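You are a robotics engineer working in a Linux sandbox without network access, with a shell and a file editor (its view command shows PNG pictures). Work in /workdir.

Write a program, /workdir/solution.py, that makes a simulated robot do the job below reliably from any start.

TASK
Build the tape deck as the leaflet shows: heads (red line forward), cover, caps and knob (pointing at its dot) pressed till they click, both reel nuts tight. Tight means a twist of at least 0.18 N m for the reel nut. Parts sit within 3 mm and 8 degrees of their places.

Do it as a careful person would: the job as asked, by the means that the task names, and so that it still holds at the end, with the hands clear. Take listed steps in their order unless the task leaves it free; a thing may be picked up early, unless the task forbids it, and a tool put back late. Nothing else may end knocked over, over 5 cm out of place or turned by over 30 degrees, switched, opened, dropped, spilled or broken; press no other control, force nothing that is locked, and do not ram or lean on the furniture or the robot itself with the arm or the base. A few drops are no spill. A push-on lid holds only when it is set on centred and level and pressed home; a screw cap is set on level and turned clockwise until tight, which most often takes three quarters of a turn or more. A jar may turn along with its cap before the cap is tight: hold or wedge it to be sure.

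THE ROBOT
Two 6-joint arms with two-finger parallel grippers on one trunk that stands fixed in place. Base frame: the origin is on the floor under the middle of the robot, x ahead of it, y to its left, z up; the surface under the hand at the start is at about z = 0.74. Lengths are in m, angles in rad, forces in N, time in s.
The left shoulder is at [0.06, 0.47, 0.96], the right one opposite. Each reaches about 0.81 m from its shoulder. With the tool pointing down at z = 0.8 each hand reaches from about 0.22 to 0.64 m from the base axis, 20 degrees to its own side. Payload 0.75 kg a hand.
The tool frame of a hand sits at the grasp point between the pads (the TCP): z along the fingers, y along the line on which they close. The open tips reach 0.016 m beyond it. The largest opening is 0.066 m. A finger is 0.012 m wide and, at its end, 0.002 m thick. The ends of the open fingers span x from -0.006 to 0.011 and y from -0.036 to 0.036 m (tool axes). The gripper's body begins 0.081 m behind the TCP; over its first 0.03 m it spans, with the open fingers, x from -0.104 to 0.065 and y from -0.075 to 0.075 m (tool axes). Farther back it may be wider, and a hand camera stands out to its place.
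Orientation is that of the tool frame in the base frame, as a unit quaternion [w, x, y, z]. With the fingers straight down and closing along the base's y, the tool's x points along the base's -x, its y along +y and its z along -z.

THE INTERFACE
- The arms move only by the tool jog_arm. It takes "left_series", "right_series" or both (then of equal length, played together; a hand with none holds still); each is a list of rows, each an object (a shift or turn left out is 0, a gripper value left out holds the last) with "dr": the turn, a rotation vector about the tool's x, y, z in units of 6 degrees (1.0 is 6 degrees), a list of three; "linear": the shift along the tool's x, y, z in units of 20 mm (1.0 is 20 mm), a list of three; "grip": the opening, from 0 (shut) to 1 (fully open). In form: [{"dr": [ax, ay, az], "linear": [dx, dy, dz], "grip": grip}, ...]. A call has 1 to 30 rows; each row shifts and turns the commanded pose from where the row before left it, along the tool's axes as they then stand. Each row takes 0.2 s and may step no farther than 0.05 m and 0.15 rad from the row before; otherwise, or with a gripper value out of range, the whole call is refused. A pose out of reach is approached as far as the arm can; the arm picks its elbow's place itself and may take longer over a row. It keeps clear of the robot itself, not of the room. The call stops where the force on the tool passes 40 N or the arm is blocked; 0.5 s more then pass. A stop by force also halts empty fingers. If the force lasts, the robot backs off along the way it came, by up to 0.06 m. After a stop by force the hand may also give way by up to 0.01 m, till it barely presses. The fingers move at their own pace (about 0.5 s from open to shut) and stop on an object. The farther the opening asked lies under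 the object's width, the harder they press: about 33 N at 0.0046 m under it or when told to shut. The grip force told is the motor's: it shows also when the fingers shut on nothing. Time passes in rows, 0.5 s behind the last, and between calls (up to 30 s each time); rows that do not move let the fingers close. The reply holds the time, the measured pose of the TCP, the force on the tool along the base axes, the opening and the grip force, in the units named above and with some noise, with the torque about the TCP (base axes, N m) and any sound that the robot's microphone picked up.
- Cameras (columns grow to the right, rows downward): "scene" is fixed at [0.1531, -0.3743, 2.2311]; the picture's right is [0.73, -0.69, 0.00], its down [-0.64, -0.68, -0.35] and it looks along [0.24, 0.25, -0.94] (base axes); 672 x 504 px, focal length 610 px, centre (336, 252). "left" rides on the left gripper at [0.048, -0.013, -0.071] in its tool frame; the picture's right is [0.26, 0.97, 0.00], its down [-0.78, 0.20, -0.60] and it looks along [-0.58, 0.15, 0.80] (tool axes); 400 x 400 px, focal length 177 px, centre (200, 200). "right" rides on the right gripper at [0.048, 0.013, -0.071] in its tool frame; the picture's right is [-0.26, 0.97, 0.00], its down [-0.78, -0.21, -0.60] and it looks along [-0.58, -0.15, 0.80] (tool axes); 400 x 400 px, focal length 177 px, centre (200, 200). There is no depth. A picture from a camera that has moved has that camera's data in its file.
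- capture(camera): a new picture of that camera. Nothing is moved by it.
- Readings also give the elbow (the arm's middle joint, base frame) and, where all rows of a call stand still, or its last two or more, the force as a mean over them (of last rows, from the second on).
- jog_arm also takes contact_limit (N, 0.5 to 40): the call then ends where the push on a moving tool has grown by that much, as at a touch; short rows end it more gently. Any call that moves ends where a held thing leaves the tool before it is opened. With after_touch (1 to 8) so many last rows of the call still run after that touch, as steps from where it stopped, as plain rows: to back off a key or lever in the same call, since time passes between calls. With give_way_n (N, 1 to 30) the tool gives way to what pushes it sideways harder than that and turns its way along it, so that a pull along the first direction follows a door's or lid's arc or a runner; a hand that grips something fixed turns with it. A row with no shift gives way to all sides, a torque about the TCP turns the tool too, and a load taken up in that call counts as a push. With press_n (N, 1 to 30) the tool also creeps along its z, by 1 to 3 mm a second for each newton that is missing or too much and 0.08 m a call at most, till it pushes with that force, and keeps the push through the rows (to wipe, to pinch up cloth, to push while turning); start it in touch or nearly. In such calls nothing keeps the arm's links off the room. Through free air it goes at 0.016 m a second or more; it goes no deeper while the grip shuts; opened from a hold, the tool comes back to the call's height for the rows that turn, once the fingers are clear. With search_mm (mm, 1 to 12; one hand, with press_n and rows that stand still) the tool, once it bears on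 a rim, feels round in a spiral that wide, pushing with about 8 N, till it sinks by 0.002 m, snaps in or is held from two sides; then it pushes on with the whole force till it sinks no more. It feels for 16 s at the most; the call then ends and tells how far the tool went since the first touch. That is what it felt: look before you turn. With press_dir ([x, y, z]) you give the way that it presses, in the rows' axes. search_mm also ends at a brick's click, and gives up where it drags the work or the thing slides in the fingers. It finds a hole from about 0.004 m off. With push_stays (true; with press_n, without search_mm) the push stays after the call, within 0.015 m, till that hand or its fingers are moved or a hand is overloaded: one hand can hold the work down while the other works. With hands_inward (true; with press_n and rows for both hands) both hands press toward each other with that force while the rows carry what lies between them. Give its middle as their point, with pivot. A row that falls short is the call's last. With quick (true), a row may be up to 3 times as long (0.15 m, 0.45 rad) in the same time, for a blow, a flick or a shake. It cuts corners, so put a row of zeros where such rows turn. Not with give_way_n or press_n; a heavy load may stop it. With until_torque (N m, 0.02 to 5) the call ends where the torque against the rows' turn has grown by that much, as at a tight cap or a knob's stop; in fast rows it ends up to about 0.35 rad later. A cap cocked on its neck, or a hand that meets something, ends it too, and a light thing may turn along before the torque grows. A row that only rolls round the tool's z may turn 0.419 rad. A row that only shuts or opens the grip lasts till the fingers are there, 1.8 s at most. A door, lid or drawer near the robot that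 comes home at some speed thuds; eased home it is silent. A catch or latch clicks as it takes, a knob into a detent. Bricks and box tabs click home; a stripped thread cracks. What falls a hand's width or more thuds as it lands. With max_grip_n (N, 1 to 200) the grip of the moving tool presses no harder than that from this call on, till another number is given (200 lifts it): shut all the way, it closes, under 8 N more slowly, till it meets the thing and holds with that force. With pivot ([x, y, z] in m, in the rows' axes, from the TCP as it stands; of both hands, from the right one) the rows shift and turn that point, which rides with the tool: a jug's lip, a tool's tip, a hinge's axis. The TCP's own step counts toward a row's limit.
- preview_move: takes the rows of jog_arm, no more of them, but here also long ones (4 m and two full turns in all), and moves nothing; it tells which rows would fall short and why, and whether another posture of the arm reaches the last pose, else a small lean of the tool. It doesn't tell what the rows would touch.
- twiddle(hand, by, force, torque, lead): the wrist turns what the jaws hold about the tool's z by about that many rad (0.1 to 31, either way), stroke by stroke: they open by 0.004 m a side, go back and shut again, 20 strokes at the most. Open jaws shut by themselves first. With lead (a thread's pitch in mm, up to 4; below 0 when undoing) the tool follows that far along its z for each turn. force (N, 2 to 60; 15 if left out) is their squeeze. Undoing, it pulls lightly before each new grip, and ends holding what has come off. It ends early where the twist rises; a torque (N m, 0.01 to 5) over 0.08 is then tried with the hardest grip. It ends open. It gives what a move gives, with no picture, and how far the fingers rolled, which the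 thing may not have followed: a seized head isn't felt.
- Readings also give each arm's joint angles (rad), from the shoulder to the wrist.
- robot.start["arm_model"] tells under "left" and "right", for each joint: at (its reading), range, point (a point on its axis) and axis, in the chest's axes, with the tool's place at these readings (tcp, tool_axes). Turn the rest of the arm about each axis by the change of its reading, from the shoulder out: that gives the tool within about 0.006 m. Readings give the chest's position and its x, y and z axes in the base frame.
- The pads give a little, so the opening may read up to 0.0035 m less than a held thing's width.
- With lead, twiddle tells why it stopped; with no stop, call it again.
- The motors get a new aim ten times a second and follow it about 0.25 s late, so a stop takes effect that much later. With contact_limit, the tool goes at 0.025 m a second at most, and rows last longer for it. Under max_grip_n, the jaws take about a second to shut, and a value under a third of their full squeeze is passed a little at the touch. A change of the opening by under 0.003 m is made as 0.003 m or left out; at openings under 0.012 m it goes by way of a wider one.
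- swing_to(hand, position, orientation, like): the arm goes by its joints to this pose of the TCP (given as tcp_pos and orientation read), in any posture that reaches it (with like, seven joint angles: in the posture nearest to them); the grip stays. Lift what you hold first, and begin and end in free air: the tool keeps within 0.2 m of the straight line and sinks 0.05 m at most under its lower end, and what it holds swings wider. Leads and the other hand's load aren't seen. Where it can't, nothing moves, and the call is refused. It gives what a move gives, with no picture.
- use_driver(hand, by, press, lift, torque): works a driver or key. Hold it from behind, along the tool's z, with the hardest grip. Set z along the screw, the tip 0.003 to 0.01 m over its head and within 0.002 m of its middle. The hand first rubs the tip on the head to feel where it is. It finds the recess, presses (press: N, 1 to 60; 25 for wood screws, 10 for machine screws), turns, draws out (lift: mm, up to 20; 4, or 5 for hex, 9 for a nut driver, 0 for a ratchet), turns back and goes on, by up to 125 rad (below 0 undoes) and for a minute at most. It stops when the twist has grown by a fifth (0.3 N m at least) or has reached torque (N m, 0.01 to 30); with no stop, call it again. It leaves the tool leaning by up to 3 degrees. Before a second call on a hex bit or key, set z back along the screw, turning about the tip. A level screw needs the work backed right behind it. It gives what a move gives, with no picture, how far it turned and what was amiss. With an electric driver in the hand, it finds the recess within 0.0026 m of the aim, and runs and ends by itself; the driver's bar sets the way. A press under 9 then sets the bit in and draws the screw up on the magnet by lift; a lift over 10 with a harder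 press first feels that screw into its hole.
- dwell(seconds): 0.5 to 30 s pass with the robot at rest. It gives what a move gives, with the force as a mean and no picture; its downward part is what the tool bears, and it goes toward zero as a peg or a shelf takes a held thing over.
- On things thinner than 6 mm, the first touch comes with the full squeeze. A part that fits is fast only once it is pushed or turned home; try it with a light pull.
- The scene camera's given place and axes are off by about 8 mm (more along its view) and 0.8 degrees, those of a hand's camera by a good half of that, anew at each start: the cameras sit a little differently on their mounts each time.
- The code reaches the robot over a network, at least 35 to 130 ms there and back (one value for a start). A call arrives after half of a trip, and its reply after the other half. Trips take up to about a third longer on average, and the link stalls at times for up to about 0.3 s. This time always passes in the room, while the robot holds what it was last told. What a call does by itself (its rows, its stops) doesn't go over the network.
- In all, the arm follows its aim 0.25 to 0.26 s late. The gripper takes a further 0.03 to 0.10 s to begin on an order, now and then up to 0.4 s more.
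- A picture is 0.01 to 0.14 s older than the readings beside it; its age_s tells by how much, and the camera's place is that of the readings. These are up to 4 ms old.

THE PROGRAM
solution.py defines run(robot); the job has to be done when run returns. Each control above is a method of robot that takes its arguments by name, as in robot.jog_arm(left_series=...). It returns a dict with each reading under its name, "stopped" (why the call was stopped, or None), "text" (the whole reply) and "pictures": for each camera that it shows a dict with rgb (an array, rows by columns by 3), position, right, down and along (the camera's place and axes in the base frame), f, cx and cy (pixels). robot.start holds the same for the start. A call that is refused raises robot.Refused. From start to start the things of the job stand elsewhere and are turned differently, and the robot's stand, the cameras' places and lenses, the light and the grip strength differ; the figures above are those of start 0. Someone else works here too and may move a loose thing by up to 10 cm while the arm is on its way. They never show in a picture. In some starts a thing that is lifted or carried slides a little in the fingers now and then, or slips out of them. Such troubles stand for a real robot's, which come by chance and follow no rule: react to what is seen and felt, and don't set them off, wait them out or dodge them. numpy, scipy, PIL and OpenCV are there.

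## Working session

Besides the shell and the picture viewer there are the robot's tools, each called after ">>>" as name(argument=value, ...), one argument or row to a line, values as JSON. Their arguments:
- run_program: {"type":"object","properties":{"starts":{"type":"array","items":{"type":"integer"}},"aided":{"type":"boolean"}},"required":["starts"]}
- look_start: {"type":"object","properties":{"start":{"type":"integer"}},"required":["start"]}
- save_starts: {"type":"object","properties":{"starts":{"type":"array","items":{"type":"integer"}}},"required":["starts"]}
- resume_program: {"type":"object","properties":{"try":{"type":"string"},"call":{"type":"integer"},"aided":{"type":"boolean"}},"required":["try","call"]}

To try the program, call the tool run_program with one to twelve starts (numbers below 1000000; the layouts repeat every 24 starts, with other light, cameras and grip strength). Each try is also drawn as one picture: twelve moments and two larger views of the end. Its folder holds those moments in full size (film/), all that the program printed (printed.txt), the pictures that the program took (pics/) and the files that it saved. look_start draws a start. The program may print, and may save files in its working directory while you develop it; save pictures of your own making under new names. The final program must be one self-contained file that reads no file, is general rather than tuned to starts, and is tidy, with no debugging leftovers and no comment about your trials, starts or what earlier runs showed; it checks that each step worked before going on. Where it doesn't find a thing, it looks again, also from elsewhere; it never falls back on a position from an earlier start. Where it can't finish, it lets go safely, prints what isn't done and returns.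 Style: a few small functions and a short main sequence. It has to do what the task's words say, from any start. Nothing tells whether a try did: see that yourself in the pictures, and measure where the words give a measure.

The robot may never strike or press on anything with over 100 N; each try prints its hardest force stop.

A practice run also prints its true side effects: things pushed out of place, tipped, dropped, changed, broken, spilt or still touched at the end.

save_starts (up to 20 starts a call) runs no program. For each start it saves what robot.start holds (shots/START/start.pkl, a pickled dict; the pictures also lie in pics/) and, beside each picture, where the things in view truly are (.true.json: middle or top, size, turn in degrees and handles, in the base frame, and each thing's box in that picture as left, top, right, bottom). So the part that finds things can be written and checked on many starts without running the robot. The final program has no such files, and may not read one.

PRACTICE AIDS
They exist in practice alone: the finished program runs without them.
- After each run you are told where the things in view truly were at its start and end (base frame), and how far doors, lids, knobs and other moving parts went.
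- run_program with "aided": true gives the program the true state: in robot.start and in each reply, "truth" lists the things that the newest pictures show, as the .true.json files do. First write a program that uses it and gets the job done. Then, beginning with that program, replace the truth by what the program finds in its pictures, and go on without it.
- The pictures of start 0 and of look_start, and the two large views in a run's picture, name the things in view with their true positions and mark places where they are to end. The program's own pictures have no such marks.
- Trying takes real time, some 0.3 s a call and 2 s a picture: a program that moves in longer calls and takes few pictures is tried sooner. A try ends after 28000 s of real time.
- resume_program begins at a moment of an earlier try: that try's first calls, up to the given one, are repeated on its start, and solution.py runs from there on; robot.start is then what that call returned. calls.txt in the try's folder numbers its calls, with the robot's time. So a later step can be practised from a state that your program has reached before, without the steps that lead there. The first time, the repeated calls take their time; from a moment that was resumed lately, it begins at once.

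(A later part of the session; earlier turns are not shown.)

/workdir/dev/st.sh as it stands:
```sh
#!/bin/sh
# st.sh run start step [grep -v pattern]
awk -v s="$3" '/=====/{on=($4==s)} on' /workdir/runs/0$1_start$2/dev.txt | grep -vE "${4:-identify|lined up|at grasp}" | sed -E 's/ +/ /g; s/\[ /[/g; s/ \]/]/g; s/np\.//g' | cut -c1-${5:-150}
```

>>> run_program(
  starts=[180,181,182,183,184,185,186,187,188,189,190,191],
)

```text
start 180: the program ran to its end; ended at 3841 s after 1934 calls; force stops 0; side effects: none; picture: runs/051_start180/film.png
truly, at the start (base frame, m): reel table middle [0.735, 0.396, 0.748], turned 1.0 degrees; full reel middle [0.61, 0.233, 0.782], turned -101.0 degrees; reel table middle [0.672, -0.427, 0.748], turned 83.0 degrees; empty reel middle [0.633, -0.329, 0.782], turned -78.0 degrees; roller spacer middle [0.391, 0.384, 0.745], turned 40.0 degrees; guide roller middle [0.538, -0.362, 0.747], turned 156.0 degrees; roller spacer middle [0.536, 0.334, 0.745], turned -13.0 degrees; guide roller middle [0.383, -0.251, 0.747], turned -163.0 degrees; pinch roller middle [0.375, -0.379, 0.753], turned 140.0 degrees; reel nut middle [0.419, -0.496, 0.749], turned 147.0 degrees; reel nut middle [0.524, -0.413, 0.749], turned 107.0 degrees; roller cap middle [0.343, -0.179, 0.746], turned -179.0 degrees; roller cap middle [0.322, -0.335, 0.746], turned 76.0 degrees; roller cap middle [0.435, -0.381, 0.758], turned 167.0 degrees; erase head middle [0.463, 0.216, 0.758], turned -73.0 degrees; record head middle [0.427, 0.331, 0.758], turned -73.0 degrees
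truly, at the end (base frame, m): reel table middle [0.584, 0.03, 0.823], turned -28.0 degrees; full reel middle [0.63, 0.152, 0.79], turned 126.0 degrees; reel table middle [0.583, -0.13, 0.823], turned 22.0 degrees; empty reel middle [0.583, -0.13, 0.837], turned -5.0 degrees; guide roller middle [0.485, -0.189, 0.832], turned 83.0 degrees; guide roller middle [0.485, 0.088, 0.832], turned 107.0 degrees; pinch roller middle [0.433, -0.144, 0.832], turned -72.0 degrees; reel nut middle [0.583, -0.13, 0.852], turned 137.0 degrees; reel nut middle [0.583, 0.03, 0.852], turned 164.0 degrees; roller cap middle [0.485, 0.088, 0.847], turned -81.0 degrees; roller cap middle [0.433, -0.144, 0.847], turned 146.0 degrees; roller cap middle [0.485, -0.188, 0.847], turned -74.0 degrees; head cover middle [0.457, -0.038, 0.833], turned -90.0 degrees; speed knob middle [0.422, 0.075, 0.825], turned -92.0 degrees
FAILED 16 no full reel is to be found within reach

start 181: the program ran to its end; ended at 2255 s after 1007 calls; force stops 0; side effects: none; picture: runs/051_start181/film.png
truly, at the start (base frame, m): reel table middle [0.637, 0.329, 0.748], turned 136.0 degrees; full reel middle [0.607, 0.088, 0.782], turned -142.0 degrees; reel table middle [0.347, -0.717, 0.748], turned 77.0 degrees; empty reel middle [0.523, -0.506, 0.782], turned -63.0 degrees; roller spacer middle [0.46, 0.077, 0.745], turned 109.0 degrees; guide roller middle [0.424, -0.57, 0.747], turned -175.0 degrees; roller spacer middle [0.482, 0.183, 0.745], turned 85.0 degrees; guide roller middle [0.51, -0.405, 0.747], turned -143.0 degrees; roller spacer middle [0.248, 0.006, 0.745], turned -64.0 degrees; pinch roller middle [0.321, -0.588, 0.759], turned 127.0 degrees; reel nut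 middle [0.268, -0.569, 0.749], turned -4.0 degrees; reel nut middle [0.378, -0.605, 0.761], turned -90.0 degrees; roller cap middle [0.234, -0.364, 0.746], turned 75.0 degrees; roller cap middle [0.225, -0.551, 0.746], turned -55.0 degrees; erase head middle [0.379, 0.063, 0.758], turned -87.0 degrees; record head middle [0.372, 0.183, 0.758], turned -87.0 degrees
truly, at the end (base frame, m): full reel middle [0.483, -0.12, 0.837], turned 148.0 degrees; reel table middle [0.483, -0.28, 0.823], turned 21.0 degrees; empty reel middle [0.483, -0.28, 0.837], turned -89.0 degrees; guide roller middle [0.385, -0.338, 0.832], turned -158.0 degrees; guide roller middle [0.385, -0.062, 0.832], turned 84.0 degrees; pinch roller middle [0.333, -0.294, 0.832], turned -171.0 degrees; reel nut middle [0.483, -0.28, 0.852], turned 65.0 degrees; reel nut middle [0.483, -0.12, 0.852], turned -136.0 degrees; roller cap middle [0.385, -0.062, 0.847], turned -120.0 degrees; roller cap middle [0.385, -0.338, 0.847], turned 42.0 degrees; roller cap middle [0.333, -0.294, 0.847], turned -33.0 degrees; head cover middle [0.357, -0.188, 0.833], turned -90.0 degrees; speed knob middle [0.322, -0.075, 0.825], turned -93.0 degrees

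start 182: the program ran to its end; ended at 2832 s after 1406 calls; force stops 0; side effects: none; picture: runs/051_start182/film.png
truly, at the start (base frame, m): reel table middle [0.688, 0.336, 0.748], turned 55.0 degrees; full reel middle [0.523, 0.321, 0.782], turned -116.0 degrees; reel table middle [0.475, -0.472, 0.748], turned 90.0 degrees; empty reel middle [0.548, -0.288, 0.782], turned -69.0 degrees; roller spacer middle [0.615, 0.23, 0.745], turned 149.0 degrees; guide roller middle [0.609, -0.144, 0.747], turned 6.0 degrees; roller spacer middle [0.62, 0.109, 0.745], turned -125.0 degrees; guide roller middle [0.461, -0.367, 0.747], turned -30.0 degrees; roller spacer middle [0.377, 0.286, 0.747], turned 83.0 degrees; pinch roller middle [0.417, -0.478, 0.747], turned -6.0 degrees; reel nut middle [0.261, -0.446, 0.749], turned -118.0 degrees; reel nut middle [0.379, -0.431, 0.754], turned 30.0 degrees; roller cap middle [0.229, -0.133, 0.746], turned 155.0 degrees; roller cap middle [0.236, -0.293, 0.746], turned -66.0 degrees; roller cap middle [0.23, -0.357, 0.746], turned -14.0 degrees; erase head middle [0.432, 0.237, 0.75], turned 89.0 degrees
truly, at the end (base frame, m): full reel middle [0.476, 0.08, 0.837], turned -126.0 degrees; reel table middle [0.476, -0.08, 0.823], turned 84.0 degrees; empty reel middle [0.476, -0.08, 0.837], turned -38.0 degrees; guide roller middle [0.378, 0.138, 0.832], turned -43.0 degrees; guide roller middle [0.377, -0.137, 0.832], turned 84.0 degrees; pinch roller middle [0.326, -0.093, 0.832], turned -42.0 degrees; reel nut middle [0.475, -0.08, 0.852], turned 20.0 degrees; reel nut middle [0.476, 0.08, 0.852], turned 116.0 degrees; roller cap middle [0.378, 0.138, 0.847], turned -17.0 degrees; roller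 cap middle [0.377, -0.138, 0.847], turned -33.0 degrees; roller cap middle [0.325, -0.094, 0.847], turned -6.0 degrees; head cover middle [0.35, 0.012, 0.833], turned -91.0 degrees; speed knob middle [0.315, 0.125, 0.825], turned -92.0 degrees

start 183: the program ran to its end; ended at 2974 s after 1405 calls; force stops 1, the hardest at 46 N; side effects: none; picture: runs/051_start183/film.png
truly, at the start (base frame, m): reel table middle [0.719, 0.316, 0.748], turned -162.0 degrees; full reel middle [0.596, 0.222, 0.782], turned -84.0 degrees; reel table middle [0.552, -0.431, 0.748], turned -173.0 degrees; empty reel middle [0.601, -0.345, 0.782], turned -63.0 degrees; roller spacer middle [0.632, 0.35, 0.745], turned 36.0 degrees; guide roller middle [0.275, -0.256, 0.747], turned 132.0 degrees; roller spacer middle [0.273, 0.142, 0.745], turned -20.0 degrees; guide roller middle [0.547, -0.513, 0.747], turned -132.0 degrees; roller spacer middle [0.498, 0.274, 0.745], turned 160.0 degrees; pinch roller middle [0.347, -0.338, 0.747], turned -178.0 degrees; reel nut middle [0.293, -0.497, 0.749], turned -177.0 degrees; reel nut middle [0.391, -0.517, 0.749], turned 142.0 degrees; roller cap middle [0.3, -0.306, 0.746], turned 130.0 degrees; roller cap middle [0.312, -0.386, 0.746], turned -100.0 degrees; roller cap middle [0.31, -0.426, 0.746], turned -67.0 degrees; erase head middle [0.501, 0.161, 0.75], turned 71.0 degrees
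truly, at the end (base frame, m): full reel middle [0.533, 0.03, 0.837], turned -94.0 degrees; reel table middle [0.533, -0.13, 0.823], turned 169.0 degrees; empty reel middle [0.533, -0.13, 0.837], turned -150.0 degrees; guide roller middle [0.435, 0.088, 0.832], turned -118.0 degrees; guide roller middle [0.435, -0.188, 0.832], turned -68.0 degrees; pinch roller middle [0.383, -0.144, 0.832], turned 30.0 degrees; reel nut middle [0.533, -0.13, 0.852], turned 101.0 degrees; reel nut middle [0.533, 0.03, 0.852], turned -102.0 degrees; roller cap middle [0.435, 0.088, 0.847], turned -103.0 degrees; roller cap middle [0.435, -0.188, 0.847], turned -121.0 degrees; roller cap middle [0.383, -0.144, 0.847], turned 23.0 degrees; head cover middle [0.407, -0.038, 0.833], turned -90.0 degrees; speed knob middle [0.372, 0.075, 0.825], turned -90.0 degrees

start 184: the program ran to its end; ended at 2729 s after 1386 calls; force stops 0; side effects: none; picture: runs/051_start184/film.png
truly, at the start (base frame, m): reel table middle [0.631, 0.295, 0.748], turned -91.0 degrees; full reel middle [0.564, 0.187, 0.782], turned -102.0 degrees; reel table middle [0.715, -0.494, 0.748], turned -112.0 degrees; empty reel middle [0.544, -0.457, 0.782], turned -83.0 degrees; roller spacer middle [0.71, 0.212, 0.745], turned -9.0 degrees; guide roller middle [0.648, -0.207, 0.747], turned -26.0 degrees; roller spacer middle [0.422, 0.199, 0.757], turned 145.0 degrees; guide roller middle [0.33, -0.402, 0.753], turned 22.0 degrees; roller spacer middle [0.266, 0.18, 0.745], turned 175.0 degrees; pinch roller middle [0.509, -0.639, 0.747], turned 113.0 degrees; reel nut middle [0.396, -0.599, 0.754], turned -10.0 degrees; reel nut middle [0.498, -0.537, 0.749], turned -77.0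 degrees; roller cap middle [0.303, -0.362, 0.746], turned 4.0 degrees; roller cap middle [0.278, -0.486, 0.746], turned 116.0 degrees; roller cap middle [0.319, -0.466, 0.746], turned 4.0 degrees; erase head middle [0.619, 0.087, 0.75], turned 80.0 degrees
truly, at the end (base frame, m): reel table middle [0.526, -0.075, 0.823], turned -85.0 degrees; full reel middle [0.525, -0.074, 0.837], turned -90.0 degrees; reel table middle [0.522, -0.234, 0.823], turned 167.0 degrees; empty reel middle [0.521, -0.234, 0.837], turned -112.0 degrees; guide roller middle [0.429, -0.014, 0.832], turned -34.0 degrees; roller spacer middle [0.429, -0.014, 0.82], turned 168.0 degrees; guide roller middle [0.422, -0.29, 0.832], turned 152.0 degrees; pinch roller middle [0.371, -0.244, 0.832], turned -156.0 degrees; reel nut middle [0.522, -0.234, 0.852], turned 150.0 degrees; reel nut middle [0.526, -0.074, 0.852], turned -46.0 degrees; roller cap middle [0.429, -0.014, 0.847], turned -94.0 degrees; roller cap middle [0.371, -0.244, 0.847], turned -155.0 degrees; roller cap middle [0.422, -0.29, 0.847], turned 35.0 degrees; head cover middle [0.398, -0.139, 0.833], turned -91.0 degrees; speed knob middle [0.366, -0.025, 0.825], turned -89.0 degrees

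start 185: the program ran to its end; ended at 2938 s after 1545 calls; force stops 0; side effects: none; picture: runs/051_start185/film.png
truly, at the start (base frame, m): reel table middle [0.634, 0.353, 0.748], turned 153.0 degrees; full reel middle [0.583, 0.24, 0.782], turned -136.0 degrees; reel table middle [0.29, -0.308, 0.748], turned 108.0 degrees; empty reel middle [0.579, -0.343, 0.782], turned -63.0 degrees; roller spacer middle [0.397, 0.367, 0.745], turned 43.0 degrees; guide roller middle [0.641, -0.086, 0.747], turned 104.0 degrees; roller spacer middle [0.28, -0.077, 0.745], turned -41.0 degrees; guide roller middle [0.557, -0.425, 0.747], turned 36.0 degrees; roller spacer middle [0.333, 0.398, 0.745], turned -53.0 degrees; pinch roller middle [0.307, -0.388, 0.747], turned -12.0 degrees; reel nut middle [0.411, -0.445, 0.761], turned -151.0 degrees; reel nut middle [0.457, -0.505, 0.749], turned -50.0 degrees; roller cap middle [0.354, -0.282, 0.758], turned 46.0 degrees; roller cap middle [0.356, -0.324, 0.758], turned -129.0 degrees; roller cap middle [0.328, -0.514, 0.746], turned 39.0 degrees; erase head middle [0.524, 0.155, 0.75], turned 97.0 degrees
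truly, at the end (base frame, m): full reel middle [0.517, 0.025, 0.837], turned 167.0 degrees; reel table middle [0.513, -0.136, 0.823], turned -23.0 degrees; empty reel middle [0.512, -0.136, 0.837], turned -172.0 degrees; guide roller middle [0.421, 0.085, 0.832], turned 93.0 degrees; guide roller middle [0.413, -0.191, 0.832], turned 158.0 degrees; pinch roller middle [0.362, -0.145, 0.832], turned -110.0 degrees; reel nut middle [0.517, 0.024, 0.852], turned -169.0 degrees; reel nut middle [0.512, -0.136, 0.852], turned -100.0 degrees; roller cap middle [0.421, 0.085, 0.847], turned 12.0 degrees; roller cap middle [0.413, -0.191, 0.847], turned -126.0 degrees; roller cap middle [0.362, -0.145, 0.847], turned -157.0 degrees; head cover middle [0.389, -0.04, 0.833], turned -92.0 degrees; speed knob middle [0.357, 0.074, 0.825], turned -92.0 degrees

start 186: the program ran to its end; ended at 2423 s after 1158 calls; force stops 1, the hardest at 40 N; side effects: none; picture: runs/051_start186/film.png
truly, at the start (base frame, m): reel table middle [0.234, 0.23, 0.748], turned -143.0 degrees; full reel middle [0.527, 0.177, 0.782], turned -106.0 degrees; reel table middle [0.553, -0.597, 0.748], turned 83.0 degrees; empty reel middle [0.582, -0.398, 0.782], turned -91.0 degrees; roller spacer middle [0.345, 0.245, 0.757], turned 77.0 degrees; guide roller middle [0.563, -0.311, 0.747], turned 68.0 degrees; roller spacer middle [0.37, 0.384, 0.745], turned -76.0 degrees; guide roller middle [0.304, -0.382, 0.752], turned 123.0 degrees; roller spacer middle [0.677, 0.225, 0.745], turned 164.0 degrees; pinch roller middle [0.369, -0.582, 0.747], turned -128.0 degrees; reel nut middle [0.245, -0.524, 0.749], turned 147.0 degrees; reel nut middle [0.438,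 -0.526, 0.756], turned 124.0 degrees; roller cap middle [0.254, -0.285, 0.746], turned -62.0 degrees; roller cap middle [0.348, -0.39, 0.758], turned -95.0 degrees; roller cap middle [0.326, -0.468, 0.758], turned -138.0 degrees; erase head middle [0.382, 0.146, 0.758], turned -88.0 degrees
truly, at the end (base frame, m): reel table middle [0.483, -0.02, 0.823], turned 20.0 degrees; full reel middle [0.483, -0.02, 0.837], turned -100.0 degrees; reel table middle [0.483, -0.18, 0.823], turned -145.0 degrees; empty reel middle [0.483, -0.18, 0.837], turned -104.0 degrees; roller spacer middle [0.385, 0.038, 0.82], turned -49.0 degrees; guide roller middle [0.385, 0.038, 0.832], turned 0.0 degrees; guide roller middle [0.385, -0.239, 0.832], turned -146.0 degrees; pinch roller middle [0.333, -0.194, 0.832], turned -8.0 degrees; reel nut middle [0.483, -0.18, 0.852], turned -30.0 degrees; reel nut middle [0.483, -0.02, 0.852], turned 162.0 degrees; roller cap middle [0.385, 0.038, 0.847], turned -155.0 degrees; roller cap middle [0.385, -0.238, 0.847], turned 50.0 degrees; roller cap middle [0.333, -0.194, 0.847], turned -66.0 degrees; head cover middle [0.357, -0.088, 0.833], turned -90.0 degrees; speed knob middle [0.322, 0.025, 0.825], turned -90.0 degrees

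start 187: the program ran to its end; ended at 2665 s after 1329 calls; force stops 0; side effects: none; picture: runs/051_start187/film.png
truly, at the start (base frame, m): reel table middle [0.37, 0.359, 0.748], turned -22.0 degrees; full reel middle [0.638, 0.054, 0.782], turned -108.0 degrees; reel table middle [0.653, -0.637, 0.748], turned 39.0 degrees; empty reel middle [0.587, -0.525, 0.782], turned -67.0 degrees; roller spacer middle [0.505, -0.037, 0.745], turned -141.0 degrees; guide roller middle [0.472, -0.459, 0.759], turned -38.0 degrees; roller spacer middle [0.465, 0.207, 0.745], turned -34.0 degrees; guide roller middle [0.288, -0.479, 0.747], turned -13.0 degrees; roller spacer middle [0.6, 0.215, 0.745], turned -83.0 degrees; pinch roller middle [0.48, -0.565, 0.754], turned -114.0 degrees; reel nut middle [0.345, -0.617, 0.761], turned 26.0 degrees; reel nut middle [0.4, -0.719, 0.749], turned 41.0 degrees; roller cap middle [0.342, -0.496, 0.746], turned -43.0 degrees; roller cap middle [0.294, -0.541, 0.746], turned 84.0 degrees; roller cap middle [0.297, -0.588, 0.746], turned -27.0 degrees; erase head middle [0.524, 0.04, 0.75], turned 17.0 degrees
truly, at the end (base frame, m): reel table middle [0.533, -0.33, 0.823], turned 58.0 degrees; full reel middle [0.533, -0.17, 0.837], turned -110.0 degrees; reel table middle [0.533, -0.17, 0.823], turned 22.0 degrees; empty reel middle [0.533, -0.33, 0.837], turned -152.0 degrees; roller spacer middle [0.435, -0.112, 0.82], turned -137.0 degrees; guide roller middle [0.435, -0.112, 0.832], turned -172.0 degrees; guide roller middle [0.435, -0.388, 0.832], turned 49.0 degrees; pinch roller middle [0.383, -0.344, 0.832], turned 26.0 degrees; reel nut middle [0.533, -0.17, 0.852], turned 75.0 degrees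; reel nut middle [0.533, -0.33, 0.852], turned 90.0 degrees; roller cap middle [0.435, -0.112, 0.847], turned -162.0 degrees; roller cap middle [0.435, -0.388, 0.847], turned 35.0 degrees; roller cap middle [0.383, -0.344, 0.847], turned 121.0 degrees; head cover middle [0.407, -0.238, 0.833], turned -90.0 degrees; speed knob middle [0.372, -0.125, 0.825], turned -92.0 degrees

start 188: the program ran to its end; ended at 3694 s after 1826 calls; force stops 0; side effects: none; picture: runs/051_start188/film.png
truly, at the start (base frame, m): reel table middle [0.531, 0.272, 0.748], turned -78.0 degrees; full reel middle [0.682, 0.094, 0.782], turned -108.0 degrees; reel table middle [0.65, -0.669, 0.748], turned -169.0 degrees; empty reel middle [0.615, -0.487, 0.782], turned -70.0 degrees; roller spacer middle [0.368, 0.099, 0.745], turned 157.0 degrees; guide roller middle [0.659, -0.412, 0.747], turned 28.0 degrees; roller spacer middle [0.552, 0.332, 0.745], turned -42.0 degrees; guide roller middle [0.576, -0.694, 0.747], turned 154.0 degrees; roller spacer middle [0.607, 0.302, 0.745], turned 6.0 degrees; pinch roller middle [0.486, -0.664, 0.747], turned 121.0 degrees; reel nut middle [0.38, -0.605, 0.761], turned -116.0 degrees; reel nut middle [0.543, -0.589, 0.749], turned 179.0 degrees; roller cap middle [0.441, -0.433, 0.758], turned 154.0 degrees; roller cap middle [0.4, -0.474, 0.758], turned -89.0 degrees; roller cap middle [0.374, -0.539, 0.758], turned -136.0 degrees; erase head middle [0.482, 0.046, 0.758], turned -88.0 degrees
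truly, at the end (base frame, m): reel table middle [0.583, -0.12, 0.823], turned 5.0 degrees; full reel middle [0.583, -0.12, 0.837], turned -112.0 degrees; reel table middle [0.583, -0.28, 0.823], turned 133.0 degrees; empty reel middle [0.583, -0.28, 0.837], turned 159.0 degrees; roller spacer middle [0.485, -0.062, 0.82], turned 92.0 degrees; guide roller middle [0.485, -0.062, 0.832], turned -31.0 degrees; guide roller middle [0.485, -0.338, 0.832], turned 69.0 degrees; pinch roller middle [0.433, -0.294, 0.832], turned 126.0 degrees; reel nut middle [0.583, -0.28, 0.852], turned -76.0 degrees; reel nut middle [0.583, -0.12, 0.852], turned 108.0 degrees; roller cap middle [0.485, -0.062, 0.847], turned -153.0 degrees; roller cap middle [0.485, -0.338, 0.847], turned -8.0 degrees; roller cap middle [0.433, -0.294, 0.847], turned 30.0 degrees; erase head middle [0.457, -0.151, 0.831], turned -90.0 degrees; record head middle [0.457, -0.189, 0.832], turned -90.0 degrees; play head middle [0.457, -0.225, 0.831], turned -90.0 degrees
FAILED 3 no cover is to be found within reach

start 189: the program ran to its end; ended at 2485 s after 1249 calls; force stops 0; side effects: none; picture: runs/051_start189/film.png
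truly, at the start (base frame, m): reel table middle [0.62, 0.36, 0.748], turned 134.0 degrees; full reel middle [0.616, 0.18, 0.782], turned -84.0 degrees; reel table middle [0.65, -0.593, 0.748], turned 24.0 degrees; empty reel middle [0.682, -0.398, 0.782], turned -40.0 degrees; roller spacer middle [0.56, 0.289, 0.745], turned -21.0 degrees; guide roller middle [0.658, -0.53, 0.747], turned 87.0 degrees; roller spacer middle [0.352, 0.215, 0.745], turned -160.0 degrees; guide roller middle [0.536, -0.498, 0.747], turned -135.0 degrees; roller spacer middle [0.359, 0.358, 0.745], turned -140.0 degrees; pinch roller middle [0.431, -0.517, 0.759], turned -7.0 degrees; reel nut middle [0.422, -0.571, 0.749], turned -17.0 degrees; reel nut middle [0.477, -0.496, 0.761], turned -92.0 degrees; roller cap middle [0.355, -0.368, 0.746], turned 63.0 degrees; roller cap middle [0.419, -0.343, 0.758], turned -109.0 degrees; roller cap middle [0.349, -0.312, 0.746], turned -25.0 degrees; erase head middle [0.526, 0.105, 0.75], turned 91.0 degrees
truly, at the end (base frame, m): full reel middle [0.583, -0.02, 0.837], turned -24.0 degrees; reel table middle [0.583, -0.18, 0.823], turned 8.0 degrees; empty reel middle [0.583, -0.18, 0.837], turned -43.0 degrees; guide roller middle [0.486, -0.238, 0.832], turned 42.0 degrees; guide roller middle [0.486, 0.038, 0.832], turned 165.0 degrees; pinch roller middle [0.433, -0.194, 0.832], turned 139.0 degrees; reel nut middle [0.583, -0.18, 0.852], turned -2.0 degrees; reel nut middle [0.583, -0.02, 0.852], turned -4.0 degrees; roller cap middle [0.433, -0.194, 0.847], turned 84.0 degrees; roller cap middle [0.485, -0.238, 0.847], turned -92.0 degrees; roller cap middle [0.485, 0.038, 0.847], turned 56.0 degrees; head cover middle [0.457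, -0.088, 0.833], turned -90.0 degrees; speed knob middle [0.422, 0.025, 0.825], turned -93.0 degrees

start 190: the program ran to its end; ended at 4528 s after 2402 calls; force stops 1, the hardest at 40 N; side effects: none; picture: runs/051_start190/film.png
truly, at the start (base frame, m): reel table middle [0.597, 0.355, 0.748], turned -109.0 degrees; full reel middle [0.695, 0.227, 0.782], turned -101.0 degrees; reel table middle [0.684, -0.503, 0.748], turned -78.0 degrees; empty reel middle [0.663, -0.327, 0.782], turned -69.0 degrees; roller spacer middle [0.375, -0.048, 0.745], turned 33.0 degrees; guide roller middle [0.373, -0.179, 0.747], turned -128.0 degrees; roller spacer middle [0.483, 0.244, 0.757], turned 73.0 degrees; guide roller middle [0.634, -0.409, 0.747], turned 116.0 degrees; roller spacer middle [0.419, 0.309, 0.757], turned 162.0 degrees; pinch roller middle [0.413, -0.37, 0.747], turned -106.0 degrees; reel nut middle [0.443, -0.514, 0.749], turned -95.0 degrees; reel nut middle [0.55, -0.509, 0.761], turned 177.0 degrees; roller cap middle [0.378, -0.268, 0.746], turned 173.0 degrees; roller cap middle [0.491, -0.372, 0.758], turned -63.0 degrees; roller cap middle [0.508, -0.433, 0.758], turned -91.0 degrees; erase head middle [0.458, 0.212, 0.758], turned -92.0 degrees
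truly, at the end (base frame, m): full reel middle [0.633, 0.03, 0.837], turned -94.0 degrees; reel table middle [0.633, -0.13, 0.823], turned 7.0 degrees; empty reel middle [0.633, -0.13, 0.837], turned 150.0 degrees; guide roller middle [0.534, 0.088, 0.832], turned -144.0 degrees; guide roller middle [0.535, -0.188, 0.832], turned 19.0 degrees; pinch roller middle [0.483, -0.144, 0.832], turned 108.0 degrees; reel nut middle [0.633, -0.13, 0.852], turned 21.0 degrees; reel nut middle [0.633, 0.03, 0.852], turned -106.0 degrees; roller cap middle [0.534, 0.088, 0.847], turned -63.0 degrees; roller cap middle [0.535, -0.188, 0.847], turned 73.0 degrees; roller cap middle [0.483, -0.144, 0.847], turned -57.0 degrees; erase head middle [0.507, -0.001, 0.831], turned -90.0 degrees; record head middle [0.507, -0.037, 0.832], turned -89.0 degrees; play head middle [0.507, -0.075, 0.832], turned -90.0 degrees; head cover middle [0.161, -0.092, 0.07], turned 49.0 degrees; speed knob middle [0.471, 0.075, 0.825], turned -92.0 degrees
FAILED 3 no cover is to be found within reach
FAILED 18 the reel nut does not go home

start 191: the program ran to its end; ended at 2936 s after 1468 calls; force stops 1, the hardest at 40 N; side effects: none; picture: runs/051_start191/film.png
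truly, at the start (base frame, m): reel table middle [0.725, 0.359, 0.748], turned 104.0 degrees; full reel middle [0.63, 0.19, 0.782], turned -130.0 degrees; reel table middle [0.575, -0.504, 0.748], turned 83.0 degrees; empty reel middle [0.615, -0.385, 0.782], turned -65.0 degrees; roller spacer middle [0.357, -0.041, 0.745], turned 140.0 degrees; guide roller middle [0.522, -0.372, 0.753], turned 76.0 degrees; guide roller middle [0.658, -0.311, 0.747], turned -47.0 degrees; roller spacer middle [0.336, -0.147, 0.745], turned 66.0 degrees; pinch roller middle [0.342, -0.471, 0.747], turned 90.0 degrees; reel nut middle [0.422, -0.536, 0.754], turned -2.0 degrees; reel nut middle [0.495, -0.566, 0.749], turned 145.0 degrees; roller cap middle [0.353, -0.295, 0.746], turned 47.0 degrees; roller cap middle [0.366, -0.414, 0.746], turned 173.0 degrees; roller cap middle [0.465, -0.469, 0.758], turned 108.0 degrees; erase head middle [0.544, 0.125, 0.75], turned 28.0 degrees; record head middle [0.56, 0.272, 0.75], turned -69.0 degrees
truly, at the end (base frame, m): full reel middle [0.583, -0.02, 0.837], turned -119.0 degrees; reel table middle [0.583, -0.18, 0.823], turned 91.0 degrees; empty reel middle [0.583, -0.18, 0.837], turned -16.0 degrees; guide roller middle [0.485, -0.238, 0.832], turned 20.0 degrees; guide roller middle [0.485, 0.038, 0.832], turned -66.0 degrees; roller spacer middle [0.485, -0.238, 0.82], turned 160.0 degrees; pinch roller middle [0.433, -0.194, 0.832], turned -17.0 degrees; reel nut middle [0.583, -0.02, 0.852], turned 80.0 degrees; reel nut middle [0.583, -0.18, 0.852], turned -63.0 degrees; roller cap middle [0.485, 0.038, 0.847], turned 24.0 degrees; roller cap middle [0.485, -0.238, 0.847], turned -43.0 degrees; roller cap middle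 [0.433, -0.194, 0.847], turned -52.0 degrees; head cover middle [0.457, -0.088, 0.833], turned -90.0 degrees; speed knob middle [0.422, 0.025, 0.825], turned -90.0 degrees
```

```bash
cd /workdir && python3 dev/sum.py 51 | cut -c1-700; dev/st.sh 51 188 3 'identify|lined up|orient' 170 | head -50
```

```text
180  S:86s  | 4:360s m slid slid !no place for the knob seek m slid m | 7:129s m slid m | 16:1067s m !it has slipped out of the fing seek seek seek seek seek seek seek seek seek seek seek seek seek seek seek seek FAILED | 18:538s m slid m t | 19:427s m !it has slipped out of the fing seek m t 
181  S:86s  | 3:126s m push 
182  S:88s  | 0:150s m slid m | 1:338s drag m !the fingers did not close on i drag m m | 2:165s m m slid | 5:132s m slid m | 6:275s m 
183  S:87s  | 0:371s m m !it has slipped out of the fing push seek m slid m | 2:131s m slid m | 3:88s m slid | 4:447s seek seek seek noview m m slid m | 6:189s m seek m | 13:46s m slid | 15:76s m slid 
184  S:80s  | 3:139s m m slid | 4:83s m slid | 8:275s m | 17:245s m !the fingers did not close on i m m 
185  S:82s  | 8:625s m | 18:416s m slid m t 
186  S:82s  | 1:200s m m slid m slid | 5:72s m slid | 7:130s m slid m | 8:107s seek m | 11:89s m !it has slipped out of the fing m 
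187  S:80s  | 0:255s m slid slid m slid m | 1:122s m push | 2:147s m m slid | 8:69s m slid | 10:110s m !it is no longer where it was seek m | 11:200s m !it has slipped out of the fing seek m m 
188  S:82s  | 0:191s m slid m m | 1:137s m slid m | 2:121s m slid m | 3:1207s m !it has slipped out of the fing seek seek seek seek seek seek seek seek seek seek seek seek seek seek seek seek seek FAILED | 7:186s m !it has slipped out of the fing m m | 8:109s drag m 
189  S:82s  | 0:163s m m slid | 3:90s m slid | 13:76s m !it has slipped out of the fing m | 18:434s m t 
190  S:81s  | 2:163s m slid m push | 3:1328s m m !it has slipped out of the fing seek seek seek seek seek seek seek seek seek seek seek seek seek seek seek seek seek FAILED | 5:120s seek m | 6:215s m !it has slipped out of the fing seek m m | 15:76s m slid | 18:615s m m t t t t !a pose is out of reach FAILED | 19:855s m slid !it has slipped out of the fing m slid !the left hand has met somethin m slid !the left hand has met somethin seek seek seek seek seek m slid t 
191  S:81s  | 4:247s m m m | 8:128s drag m | 9:269s seek seek m | 11:102s m push | 18:489s m t 
 282 548 ===== 3 cover
 293 576 inspected cover [-101.9 536.78 -57.] -> cover [-102.26 537.34 -57.] up [0. 0. 1.] score 1.33
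 293 576 move left tool z [-0.17 -0.04 -0.98] x [-0.95 -0.25 0.17] way [0. 0. 1.] cost 4.9
 295 578 hover cover score 1.75 moved [0.12 0.24 0.]
 302 588 at grasp, miss in tool [-0.01 0.15 0.14 -0.08 0.92 -0.82]
 303 589 gripped 46.0 of 48.0 miss in tool [0.26 0.33 0.66 0.16 1.16 -1.21]
 305 591 gauge 1.57 was 1.41 shift [0.18 0.11 -0.93] turn [0. 0.93 0.] w 46.0
 305 591 next False [-185. 160. -57.] up [0. 0. 1.] tool z [-0. -0.17 -0.98] cost 3.8
 306 595 PRINT Trouble with the cover: it has slipped out of the fingers.
 306 595 TROUBLE it has slipped out of the fingers
 311 606 deck 1.00 [0.28 0.36 0. 0. -0. 0.31]
 320 624 inspected cover [-184.06 161.86 -57.] -> cover [-185.96 155. -56.96] up [-0.94 0.01 0.33] score -0.01
 326 634 seek cover 3
 345 672 seek cover 8
 389 766 seek cover 18
 430 846 seek cover 18
 470 916 seek cover 18
 488 953 seek cover 8
 530 1046 seek cover 18
 572 1126 seek cover 18
 612 1196 seek cover 18
 630 1233 seek cover 8
 672 1326 seek cover 18
 714 1405 seek cover 18
 754 1474 seek cover 18
 772 1511 seek cover 8
 815 1605 seek cover 18
 857 1685 seek cover 18
 897 1755 seek cover 18
 897 1755 FAILED no cover is to be found within reach
```

```bash
cd /workdir && dev/st.sh 51 190 3 'identify|orient' 170 | head -50; echo;  dev/st.sh 51 180 16 'identify|orient' 170 | head -60
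```

```text
 270 508 ===== 3 cover
 281 529 inspected cover [5.43 551.89 -57.] -> cover [6.25 549.78 -57.] up [0. 0. 1.] score 1.24
 281 529 move left tool z [0.14 -0.63 -0.77] x [0.17 -0.75 0.64] way [0. 0. 1.] cost 1.8
 283 531 hover cover score 1.67 moved [-0.01 -0.22 0.]
 292 545 at grasp, miss in tool [-1.59 0.11 0.38 -0.86 0.35 -7.51]
 293 547 gripped 45.9 of 48.0 miss in tool [-1.97 -1.24 0.03 3.43 -2.82 -5.23]
 295 548 gauge 1.37 was 1.10 shift [-0.89 -0. 1.72] turn [0. 1.62 -0.] w 45.9
 295 548 next True [-67.3 12.6 15.] up [0. 0. 1.] tool z [-0. -0.64 -0.77] cost 1.1
 297 552 gauge 1.34 was 0.83 shift [-1.44 0.02 2.04] turn [-0. 1.52 -0.] w 45.9
 304 563 lined up True [0.85 0.45 13.21]
 305 573 searched False [3.38 -2.1 7.96] sank
 313 588 examined cover [4.22 -2.14 12.98 0. 0. 4.67] score 0.59
 316 592 deck 1.00 [-0.48 0.03 -0. 0. 0. 0.34]
 324 609 inspected cover [-67.3 12.6 17.5] -> cover [-59.71 13.73 17.5] up [0. 0. 1.] score 1.02
 324 609 move right tool z [0. 0.34 -0.94] x [-0. -0.94 -0.34] way [0. 0. 1.] cost 14.5
 326 615 hover cover score 1.33 moved [0.52 -0.73 0.]
 338 633 at grasp, miss in tool [0.77 -1.18 -0.67 1.78 1.14 -0.85]
 339 634 gripped 45.1 of 48.0 miss in tool [0.69 -1.11 -0.64 1.65 0.99 1.37]
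 341 636 gauge 1.01 was 0.72 shift [-0.69 0.62 -0.02] turn [-0. 0.04 -0.] w 45.1
 341 636 next False [-185. 90. -57.] up [0. 0. 1.] tool z [0. 0.34 -0.94] cost 11.7
 342 638 PRINT Trouble with the cover: it has slipped out of the fingers.
 342 638 TROUBLE it has slipped out of the fingers
 347 647 deck 1.00 [-0.41 0.03 -0. 0. 0. 0.48]
 357 666 inspected cover [-129.56 81.29 17.5] -> cover [-137.8 82.69 14.87] up [-0.98 0.03 0.18] score -0.02
 363 678 seek cover 3
 380 712 seek cover 8
 424 801 seek cover 18
 467 890 seek cover 18
 511 964 seek cover 18
 530 1004 seek cover 8
 573 1092 seek cover 18
 616 1180 seek cover 18
 661 1255 seek cover 18
 680 1295 seek cover 8
 724 1384 seek cover 18
 767 1472 seek cover 18
 810 1546 seek cover 18
 828 1585 seek cover 8
 871 1673 seek cover 18
 916 1763 seek cover 18
 958 1836 seek cover 18
 958 1836 FAILED no cover is to be found within reach

 878 1746 ===== 16 full reel
 886 1762 inspected full reel [84.89 283.87 -32.5] -> full reel [84.27 283.61 -32.5] up [0. 0. 1.] score 1.02
 886 1762 move left tool z [0.23 -0.88 -0.42] x [0.97 0.25 -0.] way [-0.23 0.88 0.42] cost 1.9
 888 1767 hover full reel score 0.98 moved [0.1 0.62 0.]
 897 1781 at grasp, miss in tool [-1.47 -1.37 0.74 -0.15 -0.95 0.61]
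 898 1782 gripped 16.6 of 18.8 miss in tool [0.27 1.77 0.67 -8.35 1.32 2.16]
 899 1783 next True [58. 80. 34.5] up [0. 0. 1.] tool z [0.34 -0.94 -0.05] cost 0.3
 900 1785 PRINT Trouble with the full reel: it has slipped out of the fingers.
 900 1785 TROUBLE it has slipped out of the fingers
 905 1795 deck 0.95 [0.17 0.09 0. 0. -0. 1.01]
 913 1811 inspected full reel [73.46 113.2 6.] -> full reel [68.52 107.31 6.] up [0. 0. 1.] score 0.05
 919 1823 seek full reel 3
 929 1843 seek full reel 4 [-60 -292 -56] 0.26
 935 1855 inspected full reel [-60.03 -292.05 -56.5] -> full reel [-67.17 -312.25 -63.79] up [-0.66 -0.65 0.37] score 0.04
 976 1931 seek full reel 18
1016 2008 seek full reel 18
1057 2079 seek full reel 18
1066 2098 seek full reel 4 [-48 -287 -56] 0.25
1072 2110 inspected full reel [-48.44 -287.96 -56.5] -> full reel [-51.73 -292.72 -28.06] up [0.59 0.46 0.66] score 0.05
1113 2187 seek full reel 18
1153 2264 seek full reel 18 [105 195 -32] 0.31
1160 2279 inspected full reel [105.09 195.27 -32.5] -> full reel [107.56 195.67 -34.19] up [-0.52 0.46 0.72] score 0.48
1199 2344 seek full reel 18
1208 2362 seek full reel 4 [-52 -288 -56] 0.27
1215 2375 inspected full reel [-52.2 -288.11 -56.5] -> full reel [-63.42 -276.4 -58.21] up [0.26 -0.94 0.2] score 0.05
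1257 2453 seek full reel 18
1297 2530 seek full reel 18 [102 195 -32] 0.28
1304 2545 inspected full reel [102.44 195.01 -32.5] -> full reel [108.88 195.93 -34.24] up [-0.3 0.66 0.69] score 0.47
1344 2611 seek full reel 18
1353 2630 seek full reel 4 [-52 -288 -56] 0.25
1359 2642 inspected full reel [-52.38 -288.05 -56.5] -> full reel [-52.5 -291.65 -26.07] up [-0.07 0.76 0.65] score 0.12
1401 2719 seek full reel 18
1442 2798 seek full reel 18 [101 194 -32] 0.29
1449 2813 inspected full reel [102. 194.94 -32.5] -> full reel [104.42 200.36 -25.44] up [-0.38 -0.6 0.7] score 0.70
1449 2813 FAILED no full reel is to be found within reach
```

```bash
cd /workdir; ls; wc -l src/*; cat dev/cfg.py; ls runs | tail -15
```

```text
__pycache__
build.sh
dev
pics
runs
shots
solution.py
src
src_v10
src_v11
src_v12
src_v13
src_v14
src_v15
src_v16
src_v17
src_v6
src_v7
src_v8
src_v9
start0
   128 src/a_base.py
    89 src/b_room.py
   228 src/c_arm.py
   173 src/d_calib.py
   137 src/e_kinds.py
   173 src/f_vision.py
   254 src/g_scene.py
   365 src/h_plan.py
    35 src/i_steps.py
   668 src/j_job.py
  2250 total
RESUME, INSPECT, ONLY, CACHE, LIMIT, GO_ON, FORCE = None, False, None, False, 1500, True, False
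050_start177
050_start178
050_start179
051_start180
051_start181
051_start182
051_start183
051_start184
051_start185
051_start186
051_start187
051_start188
051_start189
051_start190
051_start191
```

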